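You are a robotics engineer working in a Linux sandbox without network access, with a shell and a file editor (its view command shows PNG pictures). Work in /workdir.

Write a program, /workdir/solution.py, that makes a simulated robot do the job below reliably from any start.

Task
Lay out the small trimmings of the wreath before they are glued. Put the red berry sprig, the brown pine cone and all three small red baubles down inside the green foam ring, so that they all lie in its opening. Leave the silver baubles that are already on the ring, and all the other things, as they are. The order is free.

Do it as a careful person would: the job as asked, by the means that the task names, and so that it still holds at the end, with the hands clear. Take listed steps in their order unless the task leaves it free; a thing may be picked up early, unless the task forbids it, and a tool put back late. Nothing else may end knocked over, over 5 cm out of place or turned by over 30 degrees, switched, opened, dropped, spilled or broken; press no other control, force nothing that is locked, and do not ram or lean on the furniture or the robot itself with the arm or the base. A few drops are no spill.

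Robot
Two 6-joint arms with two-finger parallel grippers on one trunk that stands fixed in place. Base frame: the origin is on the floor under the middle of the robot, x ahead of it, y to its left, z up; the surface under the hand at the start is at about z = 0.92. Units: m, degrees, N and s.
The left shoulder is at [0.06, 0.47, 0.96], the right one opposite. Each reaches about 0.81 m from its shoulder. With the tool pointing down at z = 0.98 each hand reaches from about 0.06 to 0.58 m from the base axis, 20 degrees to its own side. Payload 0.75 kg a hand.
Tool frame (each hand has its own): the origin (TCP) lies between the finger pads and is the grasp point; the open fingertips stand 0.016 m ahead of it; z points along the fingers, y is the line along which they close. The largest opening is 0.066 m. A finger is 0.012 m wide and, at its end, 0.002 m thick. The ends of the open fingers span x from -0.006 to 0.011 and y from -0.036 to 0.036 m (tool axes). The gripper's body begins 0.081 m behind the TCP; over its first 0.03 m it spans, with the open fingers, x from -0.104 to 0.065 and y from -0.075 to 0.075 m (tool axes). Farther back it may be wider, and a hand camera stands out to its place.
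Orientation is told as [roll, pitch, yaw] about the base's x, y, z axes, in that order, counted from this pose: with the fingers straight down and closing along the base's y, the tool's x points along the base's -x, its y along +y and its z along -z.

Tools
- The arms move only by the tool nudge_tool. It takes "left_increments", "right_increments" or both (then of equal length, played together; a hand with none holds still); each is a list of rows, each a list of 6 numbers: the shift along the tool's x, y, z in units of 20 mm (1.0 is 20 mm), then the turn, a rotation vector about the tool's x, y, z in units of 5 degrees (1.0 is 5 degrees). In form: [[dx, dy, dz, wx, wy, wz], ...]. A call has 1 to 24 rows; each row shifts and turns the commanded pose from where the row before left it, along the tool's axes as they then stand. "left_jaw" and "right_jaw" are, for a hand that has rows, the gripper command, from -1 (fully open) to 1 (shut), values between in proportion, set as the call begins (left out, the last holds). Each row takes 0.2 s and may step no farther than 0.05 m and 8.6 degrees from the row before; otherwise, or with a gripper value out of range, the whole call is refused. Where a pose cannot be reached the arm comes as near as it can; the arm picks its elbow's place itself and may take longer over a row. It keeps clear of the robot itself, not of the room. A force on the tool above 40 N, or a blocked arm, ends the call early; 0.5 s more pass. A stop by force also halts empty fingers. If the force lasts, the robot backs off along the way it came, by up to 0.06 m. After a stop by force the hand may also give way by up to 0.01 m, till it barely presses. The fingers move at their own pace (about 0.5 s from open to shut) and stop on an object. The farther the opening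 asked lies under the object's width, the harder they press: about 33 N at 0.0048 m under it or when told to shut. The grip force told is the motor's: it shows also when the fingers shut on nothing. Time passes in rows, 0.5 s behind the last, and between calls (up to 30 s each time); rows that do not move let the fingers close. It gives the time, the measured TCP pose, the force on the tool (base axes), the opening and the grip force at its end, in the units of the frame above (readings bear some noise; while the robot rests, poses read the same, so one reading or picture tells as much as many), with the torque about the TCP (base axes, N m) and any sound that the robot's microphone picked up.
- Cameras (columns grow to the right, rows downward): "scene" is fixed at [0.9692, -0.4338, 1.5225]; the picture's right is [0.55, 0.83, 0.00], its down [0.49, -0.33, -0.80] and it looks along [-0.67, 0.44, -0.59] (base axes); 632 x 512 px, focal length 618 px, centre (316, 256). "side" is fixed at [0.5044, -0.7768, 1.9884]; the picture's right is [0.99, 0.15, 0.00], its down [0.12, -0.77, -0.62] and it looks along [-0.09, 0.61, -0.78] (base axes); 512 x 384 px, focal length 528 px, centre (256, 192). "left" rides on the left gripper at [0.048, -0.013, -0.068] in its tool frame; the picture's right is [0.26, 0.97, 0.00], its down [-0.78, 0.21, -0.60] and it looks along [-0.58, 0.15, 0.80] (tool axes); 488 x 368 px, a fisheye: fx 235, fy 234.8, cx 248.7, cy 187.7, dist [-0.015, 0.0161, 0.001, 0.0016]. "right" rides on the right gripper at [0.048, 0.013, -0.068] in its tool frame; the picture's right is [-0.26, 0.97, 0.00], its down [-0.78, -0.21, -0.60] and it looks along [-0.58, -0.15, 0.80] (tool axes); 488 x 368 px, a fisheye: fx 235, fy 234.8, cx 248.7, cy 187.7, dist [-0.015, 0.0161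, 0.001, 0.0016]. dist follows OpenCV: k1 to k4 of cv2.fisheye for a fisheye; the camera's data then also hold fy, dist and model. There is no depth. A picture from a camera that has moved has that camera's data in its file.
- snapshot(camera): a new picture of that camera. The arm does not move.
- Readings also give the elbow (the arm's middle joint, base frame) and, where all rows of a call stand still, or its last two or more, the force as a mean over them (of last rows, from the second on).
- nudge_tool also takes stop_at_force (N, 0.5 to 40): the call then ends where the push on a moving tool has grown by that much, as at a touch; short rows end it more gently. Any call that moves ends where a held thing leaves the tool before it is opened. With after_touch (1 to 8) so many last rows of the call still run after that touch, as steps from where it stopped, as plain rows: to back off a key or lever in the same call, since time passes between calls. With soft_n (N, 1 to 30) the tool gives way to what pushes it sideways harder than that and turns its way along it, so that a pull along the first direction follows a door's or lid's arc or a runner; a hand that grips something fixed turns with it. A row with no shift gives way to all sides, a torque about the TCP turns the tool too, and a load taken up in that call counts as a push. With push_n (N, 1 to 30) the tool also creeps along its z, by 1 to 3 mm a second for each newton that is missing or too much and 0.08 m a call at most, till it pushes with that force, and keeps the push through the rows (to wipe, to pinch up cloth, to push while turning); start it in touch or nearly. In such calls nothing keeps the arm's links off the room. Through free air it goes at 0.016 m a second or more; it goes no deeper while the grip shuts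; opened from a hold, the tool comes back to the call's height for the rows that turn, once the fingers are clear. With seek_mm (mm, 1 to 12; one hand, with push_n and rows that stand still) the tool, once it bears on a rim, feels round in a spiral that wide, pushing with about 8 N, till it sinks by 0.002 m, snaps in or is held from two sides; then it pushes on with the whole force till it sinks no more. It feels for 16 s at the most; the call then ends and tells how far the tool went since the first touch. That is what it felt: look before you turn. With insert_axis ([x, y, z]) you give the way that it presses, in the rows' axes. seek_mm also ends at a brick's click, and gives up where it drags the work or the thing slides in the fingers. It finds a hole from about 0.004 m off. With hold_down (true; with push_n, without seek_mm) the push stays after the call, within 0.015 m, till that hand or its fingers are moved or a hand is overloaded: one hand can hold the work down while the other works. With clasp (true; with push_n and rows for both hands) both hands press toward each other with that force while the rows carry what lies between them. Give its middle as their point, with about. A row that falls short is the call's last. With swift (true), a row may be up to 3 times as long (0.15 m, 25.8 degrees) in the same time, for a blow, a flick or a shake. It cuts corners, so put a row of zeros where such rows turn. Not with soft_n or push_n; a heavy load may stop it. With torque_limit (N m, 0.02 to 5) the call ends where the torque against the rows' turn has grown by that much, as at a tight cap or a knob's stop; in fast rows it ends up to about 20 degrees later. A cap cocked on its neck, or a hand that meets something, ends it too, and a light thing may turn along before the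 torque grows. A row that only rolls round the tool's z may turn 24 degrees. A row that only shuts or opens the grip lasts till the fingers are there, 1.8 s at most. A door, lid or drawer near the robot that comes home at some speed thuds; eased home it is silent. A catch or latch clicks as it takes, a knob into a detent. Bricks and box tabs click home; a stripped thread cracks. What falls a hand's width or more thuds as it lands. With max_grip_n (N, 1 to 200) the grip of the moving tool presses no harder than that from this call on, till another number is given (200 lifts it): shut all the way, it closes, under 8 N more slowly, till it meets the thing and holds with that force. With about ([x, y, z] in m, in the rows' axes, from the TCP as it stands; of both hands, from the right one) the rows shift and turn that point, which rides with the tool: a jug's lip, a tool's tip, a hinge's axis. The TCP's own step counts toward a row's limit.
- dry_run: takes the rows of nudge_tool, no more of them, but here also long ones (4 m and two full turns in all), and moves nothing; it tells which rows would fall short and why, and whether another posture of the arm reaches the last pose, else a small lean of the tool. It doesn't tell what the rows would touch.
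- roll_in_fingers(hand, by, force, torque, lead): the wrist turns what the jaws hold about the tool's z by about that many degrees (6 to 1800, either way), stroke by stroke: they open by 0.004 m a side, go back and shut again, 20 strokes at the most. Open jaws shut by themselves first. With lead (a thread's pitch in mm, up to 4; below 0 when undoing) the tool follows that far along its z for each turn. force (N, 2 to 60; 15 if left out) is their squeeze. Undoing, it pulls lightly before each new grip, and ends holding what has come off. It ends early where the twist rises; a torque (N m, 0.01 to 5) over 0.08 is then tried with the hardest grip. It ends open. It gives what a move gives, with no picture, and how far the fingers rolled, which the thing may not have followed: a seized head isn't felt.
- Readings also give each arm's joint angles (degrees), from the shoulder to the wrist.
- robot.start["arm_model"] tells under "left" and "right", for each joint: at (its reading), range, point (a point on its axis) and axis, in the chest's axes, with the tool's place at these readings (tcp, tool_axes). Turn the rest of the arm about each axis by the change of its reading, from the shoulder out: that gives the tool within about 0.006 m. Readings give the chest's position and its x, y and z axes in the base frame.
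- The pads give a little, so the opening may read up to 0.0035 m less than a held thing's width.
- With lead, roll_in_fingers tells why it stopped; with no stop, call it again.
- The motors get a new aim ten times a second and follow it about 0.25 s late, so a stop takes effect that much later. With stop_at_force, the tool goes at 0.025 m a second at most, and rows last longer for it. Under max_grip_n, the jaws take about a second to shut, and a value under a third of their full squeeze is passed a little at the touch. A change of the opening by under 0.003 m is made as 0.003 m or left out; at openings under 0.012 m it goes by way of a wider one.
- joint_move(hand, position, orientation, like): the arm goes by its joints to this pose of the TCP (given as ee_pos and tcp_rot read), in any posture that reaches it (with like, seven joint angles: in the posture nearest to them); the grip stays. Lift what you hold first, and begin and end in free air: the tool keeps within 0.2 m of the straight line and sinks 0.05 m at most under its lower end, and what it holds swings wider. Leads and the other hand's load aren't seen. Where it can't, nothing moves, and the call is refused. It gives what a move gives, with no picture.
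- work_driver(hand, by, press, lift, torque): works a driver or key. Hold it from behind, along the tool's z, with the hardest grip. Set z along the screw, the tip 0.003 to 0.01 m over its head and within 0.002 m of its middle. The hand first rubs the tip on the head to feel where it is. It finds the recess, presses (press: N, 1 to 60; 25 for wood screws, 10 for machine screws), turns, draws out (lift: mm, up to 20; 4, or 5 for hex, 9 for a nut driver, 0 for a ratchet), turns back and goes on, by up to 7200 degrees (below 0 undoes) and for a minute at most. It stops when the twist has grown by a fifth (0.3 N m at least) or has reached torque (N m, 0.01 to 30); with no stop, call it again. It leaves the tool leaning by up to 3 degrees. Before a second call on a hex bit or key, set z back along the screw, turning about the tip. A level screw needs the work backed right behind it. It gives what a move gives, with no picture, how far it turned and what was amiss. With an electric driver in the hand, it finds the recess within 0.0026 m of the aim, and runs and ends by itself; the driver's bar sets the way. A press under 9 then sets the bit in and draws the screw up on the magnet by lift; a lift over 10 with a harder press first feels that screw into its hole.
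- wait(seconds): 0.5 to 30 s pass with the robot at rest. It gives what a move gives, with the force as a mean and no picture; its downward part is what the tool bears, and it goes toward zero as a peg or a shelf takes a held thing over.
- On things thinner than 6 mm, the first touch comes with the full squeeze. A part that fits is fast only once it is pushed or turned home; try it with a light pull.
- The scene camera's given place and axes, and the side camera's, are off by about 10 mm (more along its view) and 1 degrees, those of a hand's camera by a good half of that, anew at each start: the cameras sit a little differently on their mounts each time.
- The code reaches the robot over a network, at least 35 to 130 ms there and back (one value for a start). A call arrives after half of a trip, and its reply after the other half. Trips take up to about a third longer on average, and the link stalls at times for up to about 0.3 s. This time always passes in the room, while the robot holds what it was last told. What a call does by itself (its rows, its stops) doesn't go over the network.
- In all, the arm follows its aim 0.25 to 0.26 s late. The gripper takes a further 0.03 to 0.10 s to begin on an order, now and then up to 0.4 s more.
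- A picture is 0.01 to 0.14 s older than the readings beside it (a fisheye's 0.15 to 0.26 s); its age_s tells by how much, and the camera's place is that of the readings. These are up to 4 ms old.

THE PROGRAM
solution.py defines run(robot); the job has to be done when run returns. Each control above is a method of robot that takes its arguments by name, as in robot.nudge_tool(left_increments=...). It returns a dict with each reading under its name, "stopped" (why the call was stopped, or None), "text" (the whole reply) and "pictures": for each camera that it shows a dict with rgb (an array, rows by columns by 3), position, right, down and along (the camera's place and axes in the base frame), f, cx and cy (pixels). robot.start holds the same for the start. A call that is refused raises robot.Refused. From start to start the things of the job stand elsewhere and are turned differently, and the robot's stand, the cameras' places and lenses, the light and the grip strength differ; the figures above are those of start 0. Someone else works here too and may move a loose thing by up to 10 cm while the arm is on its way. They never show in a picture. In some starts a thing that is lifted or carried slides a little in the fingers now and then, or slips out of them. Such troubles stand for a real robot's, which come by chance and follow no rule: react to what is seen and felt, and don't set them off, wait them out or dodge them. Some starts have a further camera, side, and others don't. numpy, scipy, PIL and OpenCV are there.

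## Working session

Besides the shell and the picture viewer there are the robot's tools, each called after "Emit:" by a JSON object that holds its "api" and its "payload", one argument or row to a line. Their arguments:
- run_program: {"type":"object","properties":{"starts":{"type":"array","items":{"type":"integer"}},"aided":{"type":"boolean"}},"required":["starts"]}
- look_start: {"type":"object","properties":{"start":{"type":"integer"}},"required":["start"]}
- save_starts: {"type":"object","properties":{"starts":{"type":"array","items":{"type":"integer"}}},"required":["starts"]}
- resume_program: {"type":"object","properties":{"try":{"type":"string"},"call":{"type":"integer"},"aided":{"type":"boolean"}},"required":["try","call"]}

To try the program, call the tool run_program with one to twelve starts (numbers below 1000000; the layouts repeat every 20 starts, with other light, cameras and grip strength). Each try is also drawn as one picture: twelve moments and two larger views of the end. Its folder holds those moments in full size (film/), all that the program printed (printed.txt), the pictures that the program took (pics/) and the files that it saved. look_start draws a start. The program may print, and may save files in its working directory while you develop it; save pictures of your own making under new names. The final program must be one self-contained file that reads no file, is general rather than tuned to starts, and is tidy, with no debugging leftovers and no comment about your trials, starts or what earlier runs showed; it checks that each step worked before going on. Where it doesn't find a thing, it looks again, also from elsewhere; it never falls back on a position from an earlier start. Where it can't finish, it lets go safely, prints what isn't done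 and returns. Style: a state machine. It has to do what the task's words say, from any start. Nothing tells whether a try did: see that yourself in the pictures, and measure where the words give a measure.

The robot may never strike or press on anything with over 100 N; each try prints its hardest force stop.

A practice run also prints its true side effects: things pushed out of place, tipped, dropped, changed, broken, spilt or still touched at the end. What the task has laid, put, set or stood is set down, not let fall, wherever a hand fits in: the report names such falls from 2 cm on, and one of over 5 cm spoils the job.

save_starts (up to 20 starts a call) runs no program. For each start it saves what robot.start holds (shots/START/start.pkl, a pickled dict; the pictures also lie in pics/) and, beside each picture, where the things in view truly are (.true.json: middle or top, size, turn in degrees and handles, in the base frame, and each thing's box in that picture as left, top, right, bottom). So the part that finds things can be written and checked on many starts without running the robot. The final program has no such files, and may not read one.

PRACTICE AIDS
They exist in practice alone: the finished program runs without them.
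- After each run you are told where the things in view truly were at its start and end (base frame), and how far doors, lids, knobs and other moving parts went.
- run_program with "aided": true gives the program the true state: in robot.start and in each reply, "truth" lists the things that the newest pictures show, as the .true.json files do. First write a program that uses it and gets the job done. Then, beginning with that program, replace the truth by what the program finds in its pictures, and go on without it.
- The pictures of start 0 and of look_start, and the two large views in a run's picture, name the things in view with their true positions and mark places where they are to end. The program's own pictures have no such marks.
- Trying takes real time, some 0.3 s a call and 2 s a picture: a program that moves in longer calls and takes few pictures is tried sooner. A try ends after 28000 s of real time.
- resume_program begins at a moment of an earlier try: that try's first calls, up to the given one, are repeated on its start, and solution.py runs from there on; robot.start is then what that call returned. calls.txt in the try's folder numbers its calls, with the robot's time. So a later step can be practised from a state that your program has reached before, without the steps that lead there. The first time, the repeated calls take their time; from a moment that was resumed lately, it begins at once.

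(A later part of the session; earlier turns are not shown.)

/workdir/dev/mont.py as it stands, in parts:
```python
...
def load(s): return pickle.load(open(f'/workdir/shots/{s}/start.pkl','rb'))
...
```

```bash
cd /workdir && cat src/p1_geometry.py
```

```text
"""Lay the berry sprig, the pine cone and the three red baubles inside the foam ring.

The hands first survey the table. Matching the table's grain between all pictures calibrates
the cameras and the arms, so that things and hands are known in one frame. Each trimming is then
found, taken, carried and set down by a plan that keeps the hand clear of everything else.
"""
from dataclasses import dataclass, field
from enum import Enum, auto

import cv2
import numpy as np
from scipy import ndimage
from scipy.optimize import least_squares, minimize
from scipy.spatial.transform import Rotation

HANDS = ("left", "right")
TABLE_Z = 0.92
UP = np.array([0.0, 0.0, 1.0])
TOOL_DOWN = np.diag([-1.0, 1.0, -1.0])
PAD = np.array([0.0025, 0.0, 0.0])          # middle of the finger pads, tool frame
TIP_Z = 0.016
FULL_OPENING = 0.066


# ---------------------------------------------------------------------------- geometry

def unit(v):
    return v / (np.linalg.norm(v, axis=-1, keepdims=True) + 1e-12)


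def norm(v):
    return np.linalg.norm(v, axis=-1)


def wrap(angle):
    return (angle + np.pi) % (2 * np.pi) - np.pi


def heading(angle):
    """Level unit vector(s) at the given angle(s) from the base's x."""
    return np.stack([np.cos(angle), np.sin(angle), np.zeros_like(angle)], -1)


def turn(rotvec):
    return Rotation.from_rotvec(rotvec).as_matrix()


def blur(image, sigma):
    return cv2.GaussianBlur(image.astype(np.float32), (0, 0), sigma)


def sample(image, uv, outside=0.0):
    """Bilinear look-up of a one-channel picture at pixel positions of any shape."""
    return ndimage.map_coordinates(image, [uv[..., 1], uv[..., 0]], order=1, cval=outside)


def axes_of(pose):
    """Tool axes of pose(s) [x, y, z, lean x, lean y, yaw]: the hand, pointing down, is turned
    by yaw, and its fingers then lean toward the lean vector by that vector's length."""
    pose = np.asarray(pose)
    flat = pose.reshape(-1, 6)
    lean = np.stack([flat[:, 4], -flat[:, 3], np.zeros(len(flat))], -1)
    axes = turn(lean) @ turn(flat[:, 5:] * UP) @ TOOL_DOWN
    return axes.reshape(pose.shape[:-1] + (3, 3))


def pose_of(position, axes, near_yaw):
    """Inverse of axes_of, with the yaw taken within half a turn of near_yaw."""
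    along = axes[:, 2]
    lean = unit(along[:2]) * np.arccos(np.clip(-along[2], -1, 1))
    level = turn([-lean[1], lean[0], 0.0]) @ axes @ TOOL_DOWN
    yaw = near_yaw + wrap(np.arctan2(level[1, 0], level[0, 0]) - near_yaw)
    return np.r_[position, lean, yaw]


def read_tool(reply, hand):
    axes = Rotation.from_euler("xyz", reply[hand + "_tcp_rot"], degrees=True).as_matrix()
    return np.array(reply[hand + "_ee_pos"], float), axes @ TOOL_DOWN


class Linkage:
    """The arm's geometry, elbow up."""

    def __init__(self, start, hand):
        model = start["arm_model"][hand]
        shoulder, elbow, wrist = (np.array(model["point"][i]) for i in (1, 3, 5))
        self.shoulder = shoulder + start["chest position"]
        self.side = np.sign(self.shoulder[1])
        self.upper, self.fore = norm(elbow - shoulder), norm(wrist - elbow)
        self.hand = norm(np.array(model["tcp"]) - wrist)
        self.reach = self.upper + self.fore

    def joints(self, position, axes):
        """Elbow and wrist for tool pose(s)."""
        wrist = position - self.hand * axes[..., 2]
        span = np.minimum(norm(wrist - self.shoulder), self.reach)[..., None]
        out = unit(wrist - self.shoulder)
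        rise = unit(UP - out * out[..., 2:])
        base = (span ** 2 + self.upper ** 2 - self.fore ** 2) / (2 * span)
        height = np.sqrt(np.maximum(self.upper ** 2 - base ** 2, 0))
        return self.shoulder + base * out + height * rise, wrist

    def screws(self, position, axes):
        """Axis and a point on it for each of the six joints."""
        elbow, wrist = self.joints(position, axes)
        level = unit(np.cross(UP, wrist - self.shoulder))
        forearm = unit(wrist - elbow)
        return [(UP, self.shoulder), (level, self.shoulder), (level, elbow), (forearm, wrist),
                (unit(np.cross(forearm, axes[:, 2])), wrist), (axes[:, 2], wrist)]

    def bearing(self, point):
        offset = point[..., :2] - self.shoulder[:2]
        return np.arctan2(offset[..., 1], offset[..., 0])

    def pull_in(self, position, axes, spare):
        """Shift position(s) level toward the shoulder till that much reach is to spare."""
        offset = position - self.hand * axes[..., 2] - self.shoulder
        room = np.sqrt(np.maximum((self.reach - spare) ** 2 - offset[..., 2] ** 2, 0.01))
        excess = np.maximum(norm(offset[..., :2]) - room, 0)
        return position - excess[..., None] * unit(offset * [1, 1, 0])


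class Camera:
    """A pinhole or fisheye lens at a place; the axes' columns are right, down and along."""

    def __init__(self, lens, position, axes):
        self.lens, self.position, self.axes = lens, position, axes
        self.focal = np.array([lens["f"], lens.get("fy", lens["f"])])
        self.centre = np.array([lens["cx"], lens["cy"]])
        self.dist = lens.get("dist")

    def _stretch(self, angle):
        k, square = self.dist, angle * angle
        return 1 + square * (k[0] + square * (k[1] + square * (k[2] + square * k[3])))

    def project(self, points):
        local = (points - self.position) @ self.axes
        if self.dist is None:
            flat = local[..., :2] / np.maximum(local[..., 2:], 1e-3)
        else:
            radius = np.hypot(local[..., 0], local[..., 1]) + 1e-12
            angle = np.arctan2(radius, local[..., 2])
            flat = local[..., :2] * (angle * self._stretch(angle) / radius)[..., None]
        return flat * self.focal + self.centre

    def local_rays(self, uv):
        flat = (uv - self.centre) / self.focal
        if self.dist is None:
            return unit(np.concatenate([flat, np.ones_like(flat[..., :1])], -1))
        radius = norm(flat)[..., None]
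        angle = radius
        for _ in range(5):
            angle = radius / self._stretch(angle)
        return np.concatenate([unit(flat) * np.sin(angle), np.cos(angle)], -1)

    def land(self, local_rays, height):
        """Where rays, given in the camera's axes, meet a level plane."""
        rays = local_rays @ self.axes.T
        return self.position + rays * (height - self.position[2]) / np.minimum(rays[..., 2:], -1e-3)

    def hit(self, uv, height):
        return self.land(self.local_rays(uv), height)

    def rim(self, centres, radius, count):
        """Points on the outline of sphere(s) as seen from here: shape (..., count, 3)."""
        offset = centres - self.position
        ahead = unit(offset)
        across = unit(np.cross(ahead, self.axes[:, 1]))
        angle = np.arange(count)[:, None] * 2 * np.pi / count
        spokes = across[..., None, :] * np.cos(angle) + np.cross(ahead, across)[..., None, :] * np.sin(angle)
        widen = radius / np.sqrt(np.maximum(1 - (radius / norm(offset)) ** 2, 0.05))
        return centres[..., None, :] + spokes * widen[..., None, None]


class Grid:
    """Square cells over the part of the table that the arms can work on."""
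    LOW, HIGH = np.array([0.15, -0.72]), np.array([0.95, 0.66])

    def __init__(self, step):
        self.step = step
        x, y = (np.arange(low, high, step) for low, high in zip(self.LOW, self.HIGH))
        self.xy = np.stack(np.meshgrid(x, y, indexing="ij"), -1)
        self.shape = self.xy.shape[:2]

    def points(self, height):
        return np.dstack([self.xy, np.full(self.shape, height)])

    def look_up(self, values, points):
        index = np.rint((points[..., :2] - self.LOW) / self.step).astype(int)
        return values[np.clip(index[..., 0], 0, self.shape[0] - 1),
                      np.clip(index[..., 1], 0, self.shape[1] - 1)]


COARSE, FINE = Grid(0.003), Grid(0.0015)


def finger_corners(opening, side):
    """Corners of one finger's convex hull in the tool frame."""
    return np.array([[PAD[0] + x, side * (opening / 2 + y), z]
                     for half, thick, z in ((0.006, 0.002, TIP_Z), (0.029, 0.028, -0.048))
                     for x in (-half, half) for y in (0.0, thick)])
```

```bash
cd /workdir && cat src/p2_calibration.py && cat dev/cal.py && cat dev/base.py && cat solution.py | head -150
```

```text
# ---------------------------------------------------------------------------- calibration

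class View:
    """One picture, with the readings that belong to it."""

    def __init__(self, name, picture, reply, links):
        self.name, self.lens = name, picture
        self.rgb = picture["rgb"].astype(np.float32)
        left, _, right = np.linalg.svd(np.array([picture[k] for k in ("right", "down", "along")]).T)
        self.told = Camera(picture, np.array(picture["position"], float), left @ right)
        self.tools = {hand: read_tool(reply, hand) for hand in HANDS}
        self.openings = {hand: reply[hand + "_grip_width"] for hand in HANDS}
        self.on_hand = name in HANDS
        if self.on_hand:
            position, axes = self.tools[name]
            self.screws = links[name].screws(position, axes)
            self.mount = Camera(picture, axes.T @ (self.told.position - position), axes.T @ self.told.axes)
        self.camera = self.told
        self.masks = {}


def table_grain(view, grid):
    """The table's grain seen from above, evened in contrast, and where it could be seen."""
    red, green = view.rgb[..., 0], view.rgb[..., 1]
    plain = ((view.rgb.max(-1) > 70) & (view.rgb.min(-1) < 250)
             & (red < 1.5 * green) & (green < 1.02 * red + 5))
    plain = cv2.erode(plain.astype(np.uint8), np.ones((3, 3)))
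    points = grid.points(TABLE_Z)
    u, v = np.moveaxis(view.camera.project(points).astype(np.float32), -1, 0)
    steep = unit(points - view.camera.position)[..., 2] < -0.35
    seen = (cv2.remap(plain, u, v, cv2.INTER_NEAREST) * steep).astype(np.float32)
    smoothing = (0.8 if view.on_hand else 0.4) * grid.step / FINE.step
    shade = cv2.remap(blur(np.log(view.rgb.mean(-1) + 8), smoothing), u, v, cv2.INTER_LINEAR)

    def mean(values, sigma):
        return blur(values * seen, sigma) / (blur(seen, sigma) + 1e-3)

    grain = mean(shade, 0.9) - mean(shade, 5)
    return grain / np.sqrt(mean(grain ** 2, 8) + 0.015 ** 2) * seen, seen


def match_grain(first, second, grid, search, half=12):
    """Pairs of table points at which two views show the same patch of grain."""
    (patches, seen), (target, target_seen) = table_grain(first, grid), table_grain(second, grid)
    usable = (cv2.blur(seen, (2 * half + 1,) * 2) > 0.7) & (target_seen > 0)
    span = int(round(search / grid.step))
    edge, stride = half + span, int(round(0.018 / grid.step))
    target = np.pad(target, span)
    here, there = [], []
    for i in range(half, grid.shape[0] - half, stride):
        for j in range(half, grid.shape[1] - half, stride):
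            if not usable[i, j]:
                continue
            fit = cv2.matchTemplate(target[i - half:i + edge + span + 1, j - half:j + edge + span + 1],
                                    patches[i - half:i + half + 1, j - half:j + half + 1],
                                    cv2.TM_CCORR_NORMED)
            _, best, _, (b, a) = cv2.minMaxLoc(fit)
            if best < 0.5 or min(a, b) == 0 or max(a, b) == 2 * span:
                continue
            sides = np.array([[fit[a - 1, b], fit[a + 1, b]], [fit[a, b - 1], fit[a, b + 1]]])
            fraction = (sides[:, 1] - sides[:, 0]) / (2 * (2 * best - sides.sum(1)) + 1e-9)
            here.append(grid.xy[i, j])
            there.append(grid.xy[i, j] + grid.step * (np.array([a, b]) - span + fraction))
    if len(here) < 10:
        return None
    here, there = np.array(here), np.array(there)
    _, agree = cv2.findHomography(here, there, cv2.RANSAC, 1.2 * grid.step)
    if agree is None or agree.sum() < max(10, 0.15 * len(here)):
        return None
    keep = agree.ravel() > 0
    return [np.c_[points[keep], np.full(keep.sum(), TABLE_Z)] for points in (here, there)]


def finger_outline():
    """Points on the open fingers' outline, each with one along the edge and one outside it."""
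    rows = []
    for side in (-1, 1):
        front = np.array([0.0074, side * FULL_OPENING / 2, 0.015])
        back = front - [0.0098, 0, 0]
        edges = ((front, back - front, np.linspace(0.2, 0.8, 5), [0, -side, 0.3]),
                 (back, [-0.373, side * 0.104, -1], np.linspace(0.003, 0.03, 10), [-1, -side, 0]),
                 (front + [0, side * 0.002, 0], [0.191, side * 0.45, -1],
                  np.linspace(0.002, 0.024, 10), [1, 0, 0.5]))
        for origin, way, steps, outward in edges:
            for step in steps:
                point = origin + step * np.array(way)
                rows.append([point, point + 1e-3 * unit(np.array(way)), point + 1e-3 * np.array(outward)])
    return np.array(rows)


def find_mount_shift(views):
    """How far a hand's camera sits from its told place, from where the open fingers appear."""
    bright = np.max([view.rgb.mean(-1) for view in views], 0)
    outline, camera = finger_outline(), views[0].mount

    def edge_of(shift):
        point, along, outside = np.moveaxis(camera.project(outline - shift[..., None, None, :]), -2, 0)
        normal = unit((along - point)[..., ::-1] * [-1, 1])
        return point, normal * np.sign((normal * (outside - point)).sum(-1, keepdims=True))

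    steps = np.arange(-0.021, 0.0211, 0.0015)
    shifts = np.stack(np.meshgrid(steps, steps, steps), -1).reshape(-1, 3)
    point, normal = edge_of(shifts)
    shade = blur(np.log(bright + 15), 1.2)
    contrast = sample(shade, point + 3 * normal) - sample(shade, point - 3 * normal)
    shift = shifts[np.clip(contrast, -0.5, 1.2).mean(1).argmax()]
    across, smooth = np.arange(-6, 6.01, 0.25), blur(bright, 0.7)

    def misfit(trial, found):
        point, normal = edge_of(trial)
        return ((point - found) * normal).sum(1)

    for _ in range(3):
        point, normal = edge_of(shift)
        profile = sample(smooth, point[:, None] + across[:, None] * normal[:, None])
        found = point + across[np.gradient(profile, axis=1).argmax(1), None] * normal
        shift = least_squares(misfit, shift, loss="soft_l1", f_scale=0.5, x_scale=0.01, args=(found,)).x
    return shift


class Calibration:
    """Corrections to the told poses, fitted so that all pictures agree on the table's grain.

    A fixed camera has a shift and a turn. An arm has six joint offsets, a shift of its foot,
    and a shift and a turn of its camera's mount."""
    FIXED_SPREAD = np.array([0.015] * 3 + [0.018] * 3)
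    ARM_SPREAD = np.array([0.02] * 3 + [0.05] * 3 + [0.003] * 3 + [0.008] * 3 + [0.009] * 3)

    def __init__(self, links, names):
        self.links = links
        self.spread = {name: self.ARM_SPREAD if name in HANDS else self.FIXED_SPREAD for name in names}
        self.values = {name: np.zeros(len(spread)) for name, spread in self.spread.items()}
        self.mount_shifts, self.pairs = {}, {}

    @staticmethod
    def _bend(position, axes, screws, values):
        turns = turn(np.array([axis for axis, _ in screws]) * values[:6, None])
        for (_, point), matrix in zip(screws[::-1], turns[::-1]):
            position, axes = point + matrix @ (position - point), matrix @ axes
        return position + values[6:9], axes

    def true_tool(self, hand, position, axes):
        """Where the tool is when it reads this pose."""
        return self._bend(position, axes, self.links[hand].screws(position, axes), self.values[hand])

    def reading_for(self, hand, position, axes):
        """What the tool reads when it is at this pose."""
        read_position, read_axes = position, axes
        for _ in range(4):
            at_position, at_axes = self.true_tool(hand, read_position, read_axes)
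            read_position, read_axes = read_position + position - at_position, axes @ at_axes.T @ read_axes
        return read_position, read_axes

    def camera(self, view, values=None):
        values = self.values[view.name] if values is None else values
        if not view.on_hand:
            return Camera(view.lens, view.told.position + values[:3], turn(values[3:]) @ view.told.axes)
        position, axes = self._bend(*view.tools[view.name], view.screws, values)
        return Camera(view.lens, position + axes @ (view.mount.position + values[9:12]),
                      axes @ turn(values[12:]) @ view.mount.axes)

    def place(self, views):
        for view in views:
            view.camera, view.masks = self.camera(view), {}

    def link(self, first, second, grid, search):
        """Match two views and keep the matches; returns their number."""
        self.place((first, second))
        points = match_grain(first, second, grid, search)
        if points is None:
            self.pairs.pop((first, second), None)
            return 0
        self.pairs[first, second] = [unit((spots - view.camera.position) @ view.camera.axes)
                                     for view, spots in zip((first, second), points)]
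        return len(points[0])

    def see_fingers(self, hand, views):
        self.mount_shifts[hand] = (views[0].mount.position, find_mount_shift(views))

    def _misfits(self, values, names):
        """Gaps between matched table points, for all pairs with a camera among the names."""
        cameras, gaps = {}, {}
        for views, rays in self.pairs.items():
            if views[0].name in names or views[1].name in names:
                for view in views:
                    if view not in cameras:
                        cameras[view] = self.camera(view, values[view.name])
                spots = [cameras[view].land(ray, TABLE_Z) for view, ray in zip(views, rays)]
                gaps[views] = (spots[0] - spots[1])[:, :2]
        return gaps

    def _priors(self, values):
        rows = [values[name] / spread for name, spread in self.spread.items()]
        tips = PAD + TIP_Z * UP
        for hand, (told, shift) in self.mount_shifts.items():
            fitted = (tips - told - values[hand][9:12]) @ turn(values[hand][12:])
            rows.append((fitted - (tips - told - shift)) / 0.0004)
        return np.concatenate(rows)

    def solve(self, tolerances, names=None):
        """One robust Gauss-Newton step for each tolerance, on the named cameras' corrections."""
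        names = names or list(self.values)
        for tolerance in tolerances:
            gaps = self._misfits(self.values, names)
            weights = {views: 1 / np.sqrt((1 + (norm(gap)[:, None] / tolerance) ** 2) ** 2
                                          * (1 + len(gap) / 30)) / 0.001
                       for views, gap in gaps.items()}

            def stack(values, changed):
                moved = {**gaps, **self._misfits(values, changed)}
                return np.concatenate([(moved[views] * weight).ravel() for views, weight in weights.items()]
                                      + [self._priors(values)])

            now, columns = stack(self.values, ()), []
            for name in names:
                for nudge in np.eye(len(self.values[name])) * 1e-6:
                    columns.append((stack({**self.values, name: self.values[name] + nudge}, (name,)) - now) / 1e-6)
            step = np.linalg.lstsq(np.array(columns).T, -now, rcond=None)[0]
            for name in names:
                count = len(self.values[name])
                self.values[name], step = self.values[name] + step[:count], step[count:]

    def agreeing(self, name):
        """Number of this camera's matches that the corrections explain."""
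        return sum(int((norm(gap) < 0.003).sum()) for gap in self._misfits(self.values, (name,)).values())

    def survey(self, views):
        """Fit all corrections to views of the fixed cameras and of both hands, open."""
        fixed = [view for view in views if not view.on_hand]
        pairs = [(a, b) for a in views for b in fixed if a.on_hand or fixed.index(a) > fixed.index(b)]
        by_hand = {hand: [view for view in views if view.name == hand] for hand in HANDS}
        for hand, own in by_hand.items():
            self.see_fingers(hand, own)
            pairs += list(zip(own[1:], own))
        pairs.append((by_hand["left"][-1], by_hand["right"][-1]))
        for grid, search, tolerances in ((COARSE, 0.09, (1.0, 0.03, 0.01, 0.005, 0.003)),
                                         (FINE, 0.012, (0.005, 0.002, 0.002))):
            for first, second in pairs:
                self.link(first, second, grid, search)
            self.solve(tolerances)
        self.place(views)
        return all(self.agreeing(hand) > 100 for hand in HANDS)

    def refine(self, view, reference):
        """Improve an arm's corrections with one more picture of its camera."""
        if self.link(view, reference, FINE, 0.009):
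            self.solve((0.003,), [view.name])
        self.place([view])
import pickle,time,json,sys
for f in('p1_geometry','p2_calibration'): exec(open(f'/workdir/src/{f}.py').read())
from ortho import boxcal
def views_of(run,tags=('survey','parked')):
    L=pickle.load(open(f'/workdir/runs/{run}/log.pkl','rb')); st=L[0][2]; last=st
    links={h:Linkage(st,h) for h in HANDS}; V=[]; O=[]
    if 'side' in st['pictures']: V.append(View('side',st['pictures']['side'],st,links))
    for name,k,r,cmd in L[1:]:
        if 'left_ee_pos' in r: last=r
        if name.startswith('snapshot'):
            c=k['camera']; (V if name.split(':')[1] in tags else O).append(View(c,r['pictures'][c],last,links))
    return st,links,V,O
if __name__=='__main__':
  for s in(7,13,14,8):
    st,links,V,O=views_of(f'005_start{s}')
    for useside in(1,0):
        W=[v for v in V if useside or v.name!='side']
        t=time.time(); cal=Calibration(links,{v.name for v in W}); ok=cal.survey(W)
        print(s,ok,'%.1fs'%(time.time()-t),[len(r[0]) for r in cal.pairs.values()],[cal.agreeing(n) for n in cal.values])
        _,P,U=boxcal(s,'scene'); sc=[v for v in W if v.name=='scene'][0]
        e=np.array([sc.camera.hit(u,t['centre'][2])-t['centre'] for t,u in zip(P,U) if 'small' in t['name']])[:,:2]*1000
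        print('   scene err',e.round(0).tolist())
        E=[]
        for v in O:
            cal.place([v]); m=match_grain(v,sc,FINE,0.012)
            E.append(np.nan if m is None else np.median(norm(m[0]-m[1]))*1000)
        print('   pred',np.round(E,1).tolist())
import numpy as np, pickle, cv2
from scipy.spatial.transform import Rotation as Rot
R0=np.diag([-1.,1,-1])
def rpy2R(r): return Rot.from_euler('xyz',r,degrees=True).as_matrix()@R0
def R2rpy(R): return Rot.from_matrix(R@R0).as_euler('xyz',degrees=True)
def lean(tilt,az,yaw):
    ax=np.array([np.sin(np.radians(az)),-np.cos(np.radians(az)),0])
    return Rot.from_rotvec(ax*np.radians(tilt)).as_matrix()@rpy2R([0,0,yaw])
class Rig:
    verbose=False
    def __init__(s,robot):
        s.r=robot; s.last=robot.start; s.log=[('start',None,robot.start,None)]
        s.cmd={h:s.pose(h) for h in('left','right')}
    def pose(s,h): return np.array(s.last[h+'_ee_pos']),rpy2R(s.last[h+'_tcp_rot'])
    def call(s,name,tag='',**k):
        r=getattr(s.r,name)(**k); s.log.append((name+':'+tag,k,r,dict(s.cmd)))
        if 'left_ee_pos' in r: s.last=r
        return r
    def go(s,h,p,R=None,step=0.03,turn=7,tag='',**k):
        p0,Ra=s.cmd[h]; R=Ra if R is None else R; p=np.array(p,float)
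        rv=Rot.from_matrix(Ra.T@R).as_rotvec()
        n=int(max(1,np.ceil(np.linalg.norm(p-p0)/step),np.ceil(np.degrees(np.linalg.norm(rv))/turn)))
        rows=[];Rc=Ra
        for i in range(n):
            rows.append(list(Rc.T@(p-p0)/n/0.02)+list(np.degrees(rv)/n/5)); Rc=Rc@Rot.from_rotvec(rv/n).as_matrix()
        s.cmd[h]=(p,R)
        if 'jaw' in k: k[h+'_jaw']=k.pop('jaw')
        for i in range(0,n,24):
            r=s.call('nudge_tool',tag,**{h+'_increments':[[float(x) for x in w] for w in rows[i:i+24]]},**k)
            if r['stopped']: break
        q,Q=s.pose(h)
        if s.verbose: print(tag,h,'t',r['time_s'],'cmd',p.round(4),'err',((q-p)*1000).round(1),'rot',np.degrees(Rot.from_matrix(Q@R.T).as_rotvec()).round(1),'F',r[h+'_ft_force'],'w',r[h+'_grip_width'],r[h+'_finger_force'],'stop',r['stopped'],list(r.get('pictures',{})))
        return r
    def save(s): pickle.dump(s.log,open('log.pkl','wb'))
def att(th,ph,ps): return Rot.from_euler('ZYZ',[ps,-th,ph],degrees=True).as_matrix()@R0
def glide(g,h,p,R=None,speed=0.02,turn=6,still=2,tag='',**k):
    p0,Ra=g.cmd[h]; R=Ra if R is None else R; p=np.array(p,float)
    rv=Rot.from_matrix(Ra.T@R).as_rotvec()
    n=int(max(3,np.ceil(1.5*np.linalg.norm(p-p0)/speed),np.ceil(1.5*np.degrees(np.linalg.norm(rv))/turn)))
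    t=np.linspace(0,1,n+1); ds=np.diff(t*t*(3-2*t)); rows=[];Rc=Ra
    for d in ds:
        rows.append([float(x) for x in list(Rc.T@(p-p0)*d/0.02)+list(np.degrees(rv)*d/5)]); Rc=Rc@Rot.from_rotvec(rv*d).as_matrix()
    rows+=[[0.]*6]*still
    g.cmd[h]=(p,R)
    if 'jaw' in k: k[h+'_jaw']=k.pop('jaw')
    for i in range(0,len(rows),24):
        r=g.call('nudge_tool',tag,**{h+'_increments':rows[i:i+24]},**k)
        if r['stopped']: print(tag,r['stopped']); break
    return r
def lookpose(h,tgt,z,dyaw=0):
    S=np.array([.06,.47 if h=='left' else -.47,.96]); d=np.array(tgt[:2])-S[:2]; az=np.degrees(np.arctan2(d[1],d[0])); u=d/np.linalg.norm(d)
    for th in range(0,50,2):
        R=att(th,dyaw,az); back=(z+0.07-0.92)*np.tan(np.radians(th+12))-0.048
        p=np.r_[np.array(tgt[:2])-u*back,z]
        if np.linalg.norm(p-.2*R[:,2]-S)<.575: return p,R
import numpy as np, pickle, cv2
from scipy.spatial.transform import Rotation as Rot
R0=np.diag([-1.,1,-1])
def rpy2R(r): return Rot.from_euler('xyz',r,degrees=True).as_matrix()@R0
def R2rpy(R): return Rot.from_matrix(R@R0).as_euler('xyz',degrees=True)
def lean(tilt,az,yaw):
    ax=np.array([np.sin(np.radians(az)),-np.cos(np.radians(az)),0])
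    return Rot.from_rotvec(ax*np.radians(tilt)).as_matrix()@rpy2R([0,0,yaw])
class Rig:
    verbose=False
    def __init__(s,robot):
        s.r=robot; s.last=robot.start; s.log=[('start',None,robot.start,None)]
        s.cmd={h:s.pose(h) for h in('left','right')}
    def pose(s,h): return np.array(s.last[h+'_ee_pos']),rpy2R(s.last[h+'_tcp_rot'])
    def call(s,name,tag='',**k):
        r=getattr(s.r,name)(**k); s.log.append((name+':'+tag,k,r,dict(s.cmd)))
        if 'left_ee_pos' in r: s.last=r
        return r
    def go(s,h,p,R=None,step=0.03,turn=7,tag='',**k):
        p0,Ra=s.cmd[h]; R=Ra if R is None else R; p=np.array(p,float)
        rv=Rot.from_matrix(Ra.T@R).as_rotvec()
        n=int(max(1,np.ceil(np.linalg.norm(p-p0)/step),np.ceil(np.degrees(np.linalg.norm(rv))/turn)))
        rows=[];Rc=Ra
        for i in range(n):
            rows.append(list(Rc.T@(p-p0)/n/0.02)+list(np.degrees(rv)/n/5)); Rc=Rc@Rot.from_rotvec(rv/n).as_matrix()
        s.cmd[h]=(p,R)
        if 'jaw' in k: k[h+'_jaw']=k.pop('jaw')
        for i in range(0,n,24):
            r=s.call('nudge_tool',tag,**{h+'_increments':[[float(x) for x in w] for w in rows[i:i+24]]},**k)
            if r['stopped']: break
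        q,Q=s.pose(h)
        if s.verbose: print(tag,h,'t',r['time_s'],'cmd',p.round(4),'err',((q-p)*1000).round(1),'rot',np.degrees(Rot.from_matrix(Q@R.T).as_rotvec()).round(1),'F',r[h+'_ft_force'],'w',r[h+'_grip_width'],r[h+'_finger_force'],'stop',r['stopped'],list(r.get('pictures',{})))
        return r
    def save(s): pickle.dump(s.log,open('log.pkl','wb'))
def att(th,ph,ps): return Rot.from_euler('ZYZ',[ps,-th,ph],degrees=True).as_matrix()@R0
def glide(g,h,p,R=None,speed=0.02,turn=6,still=2,tag='',**k):
    p0,Ra=g.cmd[h]; R=Ra if R is None else R; p=np.array(p,float)
    rv=Rot.from_matrix(Ra.T@R).as_rotvec()
    n=int(max(3,np.ceil(1.5*np.linalg.norm(p-p0)/speed),np.ceil(1.5*np.degrees(np.linalg.norm(rv))/turn)))
    t=np.linspace(0,1,n+1); ds=np.diff(t*t*(3-2*t)); rows=[];Rc=Ra
    for d in ds:
        rows.append([float(x) for x in list(Rc.T@(p-p0)*d/0.02)+list(np.degrees(rv)*d/5)]); Rc=Rc@Rot.from_rotvec(rv*d).as_matrix()
    rows+=[[0.]*6]*still
    g.cmd[h]=(p,R)
    if 'jaw' in k: k[h+'_jaw']=k.pop('jaw')
    for i in range(0,len(rows),24):
        r=g.call('nudge_tool',tag,**{h+'_increments':rows[i:i+24]},**k)
        if r['stopped']: print(tag,r['stopped']); break
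    return r
def lookpose(h,tgt,z,dyaw=0):
    S=np.array([.06,.47 if h=='left' else -.47,.96]); d=np.array(tgt[:2])-S[:2]; az=np.degrees(np.arctan2(d[1],d[0])); u=d/np.linalg.norm(d)
    for th in range(0,50,2):
        R=att(th,dyaw,az); back=(z+0.07-0.92)*np.tan(np.radians(th+12))-0.048
        p=np.r_[np.array(tgt[:2])-u*back,z]
        if np.linalg.norm(p-.2*R[:,2]-S)<.575: return p,R
def run(robot):
    g=Rig(robot)
    try: main(g,robot)
    finally: g.save()
def main(g,robot):
    T=robot.start['truth']
    ring=np.array([t for t in T if 'ring' in t['name']][0]['centre'])
    def S(c,tag): g.call('snapshot',tag,camera=c)
    home={h:([0.22,y,1.17],att(0,0,0)) for h,y in(('left',.40),('right',-.40))}
    for h in home: glide(g,h,*home[h],speed=.04)
    S('scene','parked')
    for h,sg in(('left',1),('right',-1)):
        for tgt,z,dy in ((ring+[-.04,sg*.27,0],1.15,0),(ring+[0.05,sg*.2,0],1.13,20*sg),(ring,1.17,0)):
            glide(g,h,*lookpose(h,tgt,z,dy),speed=.04); S(h,'survey')
        p,R=lookpose(h,ring,1.17); az=np.degrees(np.arctan2(ring[1]-sg*.47,ring[0]-.06))
        tp=ring+([-.04,.04,0] if sg>0 else [.06,-.06,0])
        for th,ph in((30,0),(40,-30*sg)):
            R=att(th,ph,az)
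            for z in (1.10,1.05,1.04,1.06,1.10):
                glide(g,h,np.r_[tp[:2]-(z-1.0)*.5*np.array([np.cos(np.radians(az)),np.sin(np.radians(az))]),z],R,speed=.015); S(h,'ring%g'%z)
        glide(g,h,*home[h],speed=.04)
    h='right'; p=ring+[-.115,-.30,0]
    for ps in(0,60,-45):
        glide(g,h,[p[0],p[1],1.08],att(0,0,ps),speed=.04);S(h,'yaw%d'%ps)
    glide(g,h,[p[0],p[1],1.08],att(0,0,0),speed=.04)
    for z in (1.0,.97,.955,.945,.938,.932,.926,.920,.926,.94,.96,1.0):
        r=glide(g,h,[p[0],p[1],z],speed=.008);S(h,'touch%g'%z)
    glide(g,h,*home[h],speed=.04)
```

```bash
cd /workdir && cat dev/mont.py dev/truth.py dev/lg.py dev/ortho.py; ls runs shots/0 shots/0/pics; python3 -c "
import pickle
s=pickle.load(open('shots/0/start.pkl','rb'))
print(s.keys())
import json
t=json.load(open('shots/0/pics/'+[f for f in __import__('os').listdir('shots/0/pics') if 'scene.true' in f][0]))
for x in (t if isinstance(t,list) else t.get('things',t)): print(x)
"
```

```text
import pickle,numpy as np,cv2,sys
def load(s): return pickle.load(open(f'/workdir/shots/{s}/start.pkl','rb'))
if __name__=='__main__':
  for g in range(0,20,4):
    ims=[]
    for s in range(g,g+4):
        im=load(s)['pictures']['scene']['rgb'][...,::-1].copy()
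        im=cv2.resize(im,(790,640),interpolation=cv2.INTER_CUBIC)
        cv2.putText(im,str(s),(10,30),0,1,(0,255,255),2)
        ims.append(im)
    cv2.imwrite(f'/workdir/dev/scene_{g}.png',np.vstack([np.hstack(ims[:2]),np.hstack(ims[2:])]))
  for s in range(20):
    d=load(s); print(s,{c:(p['rgb'].shape,p['f'],p['position']) for c,p in d['pictures'].items()})
import json,glob,numpy as np
def truth(s):
    out=[]
    for f in sorted(glob.glob(f'/workdir/shots/{s}/pics/*.true.json')):
        for t in json.load(open(f))['things']:
            if not any(o['name']==t['name'] and o['centre']==t['centre'] for o in out): out.append(t)
    return out
if __name__=='__main__':
  for t in truth(5): print({k:v for k,v in t.items() if k!='box'})
  for s in range(20):
    T=truth(s)
    ring=[t for t in T if 'ring' in t['name']][0]
    print(s,'ring',ring['centre'],ring['yaw'],ring['foot_top_z'])
    for t in T:
        if t['name'] in('berry pick','wired pine cone') or (t['name']=='small matt bauble' and t['centre'][0]<0.75):
            print('    ',t['name'],t['centre'],t['size'],t['yaw'],t['tilt'],t['foot_top_z'])
import pickle,numpy as np,cv2,sys
def snaps(run):
    L=pickle.load(open(f'/workdir/runs/{run}/log.pkl','rb')); out=[]; last=L[0][2]
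    for name,k,r,cmd in L:
        if 'left_ee_pos' in r: last=r
        if name.startswith('snapshot'):
            for c,p in r['pictures'].items(): out.append((name.split(':')[1],c,p,last,r.get('truth')))
    return out
def grid(ims,n):
    h=max(i.shape[0] for i in ims);w=max(i.shape[1] for i in ims)
    rows=(len(ims)+n-1)//n; G=np.zeros((rows*h,n*w,3),np.uint8)
    for j,i in enumerate(ims): G[j//n*h:j//n*h+i.shape[0],j%n*w:j%n*w+i.shape[1]]=i
    return G
def lab(im,t):
    im=np.ascontiguousarray(im); cv2.putText(im,t,(5,18),0,0.55,(0,0,0),3);cv2.putText(im,t,(5,18),0,0.55,(0,255,255),1); return im
from cam import *; from mont import load; import json
from scipy.optimize import least_squares
from truth import truth
def redballs(rgb):
    f=rgb.astype(np.float32); m=((f[...,0]>1.9*f[...,1])&(f[...,0]>1.6*f[...,2])&(f[...,0]>50)).astype(np.uint8)
    return m
def boxcal(s,c):
    cam=Cam(load(s)['pictures'][c]); T=json.load(open(f'/workdir/shots/{s}/pics/000_{c}.true.json'))['things']
    H,W=cam.rgb.shape[:2]; P=[];U=[]
    for t in T:
        if 'size' in t and 'box' in t and 'bauble' in t['name'] and 'box' not in t['name'] and 'tube' not in t['name'] and 'hook' not in t['name']:
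            b=t['box']
            if b[0]>1 and b[1]>1 and b[2]<W-1 and b[3]<H-1: P.append(t);U.append([(b[0]+b[2])/2,(b[1]+b[3])/2])
    return cam,P,np.array(U)
if __name__=='__main__':
    for s in (0,5,9):
        cam,P,U=boxcal(s,'scene'); print(s,[(t['name'][:7],(cam.proj(t['centre'])-u).round(1).tolist()) for t,u in zip(P,U)])
    X,Y=np.meshgrid(np.arange(-0.25,0.45,0.001),np.arange(-0.65,0.42,0.001),indexing='ij')
    from lg import grid
    ims=[]
    for s,c in ((9,'scene'),(17,'scene'),(10,'side'),(18,'side')):
        ring=np.array([t for t in truth(s) if 'ring' in t['name']][0]['centre'])
        cam=Cam(load(s)['pictures'][c]); uv=cam.proj(np.stack([X+ring[0],Y+ring[1],X*0+0.92],-1)).astype(np.float32)
        ims.append(cv2.resize(cv2.remap(cam.rgb[...,::-1],uv[...,0],uv[...,1],1),None,fx=.7,fy=.7))
    cv2.imwrite('a.png',grid(ims,2))
runs:
002_start0
003_start0
003_start6
004_start12
005_start13
005_start14
005_start7
005_start8

shots/0:
pics
start.pkl

shots/0/pics:
000_left.json
000_left.png
000_left.true.json
000_right.json
000_right.png
000_right.true.json
000_scene.json
000_scene.png
000_scene.true.json
000_side.json
000_side.png
000_side.true.json
dict_keys(['stopped', 'text', 'time_s', 'left_ee_pos', 'left_tcp_rot', 'left_ft_force', 'left_ft_torque', 'left_grip_width', 'left_finger_force', 'left_joint angles', 'left_elbow', 'right_ee_pos', 'right_tcp_rot', 'right_ft_force', 'right_ft_torque', 'right_grip_width', 'right_finger_force', 'right_joint angles', 'right_elbow', 'chest position', 'chest axes', 'pictures', 'arm_model'])
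{'name': 'berry pick', 'centre': [0.444, 0.296, 0.932], 'size': [0.13, 0.039, 0.024], 'yaw': 141.0, 'tilt': 0, 'foot_top_z': [0.92, 0.944], 'box': [504, 227, 528, 264]}
{'name': 'foam wreath ring', 'centre': [0.497, 0.008, 0.936], 'size': [0.354, 0.354, 0.045], 'yaw': 90.0, 'tilt': 0, 'foot_top_z': [0.913, 0.959], 'box': [268, 250, 527, 436]}
{'name': 'wired pine cone', 'centre': [0.46, -0.301, 0.942], 'size': [0.09, 0.041, 0.041], 'yaw': 130.0, 'tilt': 15, 'foot_top_z': [0.909, 0.975], 'box': [147, 374, 186, 444]}
{'name': 'small matt bauble', 'centre': [0.37, -0.21, 0.941], 'size': [0.035, 0.035, 0.043], 'yaw': 90.0, 'tilt': 0, 'foot_top_z': [0.92, 0.963], 'box': [195, 321, 222, 348]}
{'name': 'small matt bauble', 'centre': [0.4, 0.21, 0.941], 'size': [0.035, 0.035, 0.043], 'yaw': 90.0, 'tilt': 0, 'foot_top_z': [0.92, 0.963], 'box': [445, 233, 467, 257]}
{'name': 'small matt bauble', 'centre': [0.535, -0.285, 0.941], 'size': [0.035, 0.035, 0.043], 'yaw': 8.0, 'tilt': 0, 'foot_top_z': [0.92, 0.963], 'box': [194, 431, 226, 464]}
{'name': 'large matt bauble', 'centre': [0.408, -0.071, 0.982], 'size': [0.096, 0.096, 0.109], 'yaw': -6.0, 'tilt': 119, 'foot_top_z': [0.905, 1.058], 'box': [278, 253, 349, 324]}
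{'name': 'bauble hook', 'centre': [0.453, -0.451, 1.025], 'moves': 'turns', 'axis': [0.0, 1.0, 0.0], 'pivot': [0.441, -0.451, 1.032], 'now': 118.0, 'shut_open': [-118.0, 118.0], 'box': [7, 398, 18, 424]}
{'name': 'large matt bauble', 'centre': [0.596, 0.127, 0.995], 'size': [0.096, 0.096, 0.109], 'yaw': 51.0, 'tilt': 138, 'foot_top_z': [0.92, 1.07], 'box': [482, 262, 561, 347]}
{'name': 'large matt bauble', 'centre': [0.441, -0.451, 0.978], 'size': [0.096, 0.096, 0.109], 'yaw': 90.0, 'tilt': 0, 'foot_top_z': [0.924, 1.033], 'box': [0, 391, 74, 485]}
{'name': 'hooked medium shiny bauble', 'centre': [0.644, -0.116, 0.958], 'size': [0.08, 0.08, 0.117], 'yaw': -168.0, 'tilt': 95, 'foot_top_z': [0.906, 1.011], 'box': [345, 377, 420, 483]}
{'name': 'bauble hook', 'centre': [0.562, -0.455, 1.009], 'moves': 'turns', 'axis': [0.28, 0.96, 0.0], 'pivot': [0.55, -0.452, 1.016], 'now': 118.0, 'shut_open': [-118.0, 118.0], 'box': [38, 488, 41, 512]}
{'name': 'medium matt bauble', 'centre': [0.55, -0.452, 0.97], 'size': [0.08, 0.08, 0.092], 'yaw': 74.0, 'tilt': 0, 'foot_top_z': [0.924, 1.016], 'box': [11, 477, 98, 512]}
{'name': 'hot glue stick', 'centre': [0.592, 0.232, 0.923], 'size': [0.007, 0.007, 0.1], 'yaw': -85.0, 'tilt': 90, 'foot_top_z': [0.919, 0.928], 'box': [558, 311, 593, 335]}
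{'name': 'hot glue stick', 'centre': [0.579, 0.274, 0.923], 'size': [0.007, 0.007, 0.1], 'yaw': -92.0, 'tilt': 90, 'foot_top_z': [0.919, 0.928], 'box': [559, 288, 601, 320]}
{'name': 'hot glue stick', 'centre': [0.616, 0.218, 0.923], 'size': [0.007, 0.007, 0.1], 'yaw': -84.0, 'tilt': 90, 'foot_top_z': [0.919, 0.928], 'box': [553, 319, 602, 350]}
```

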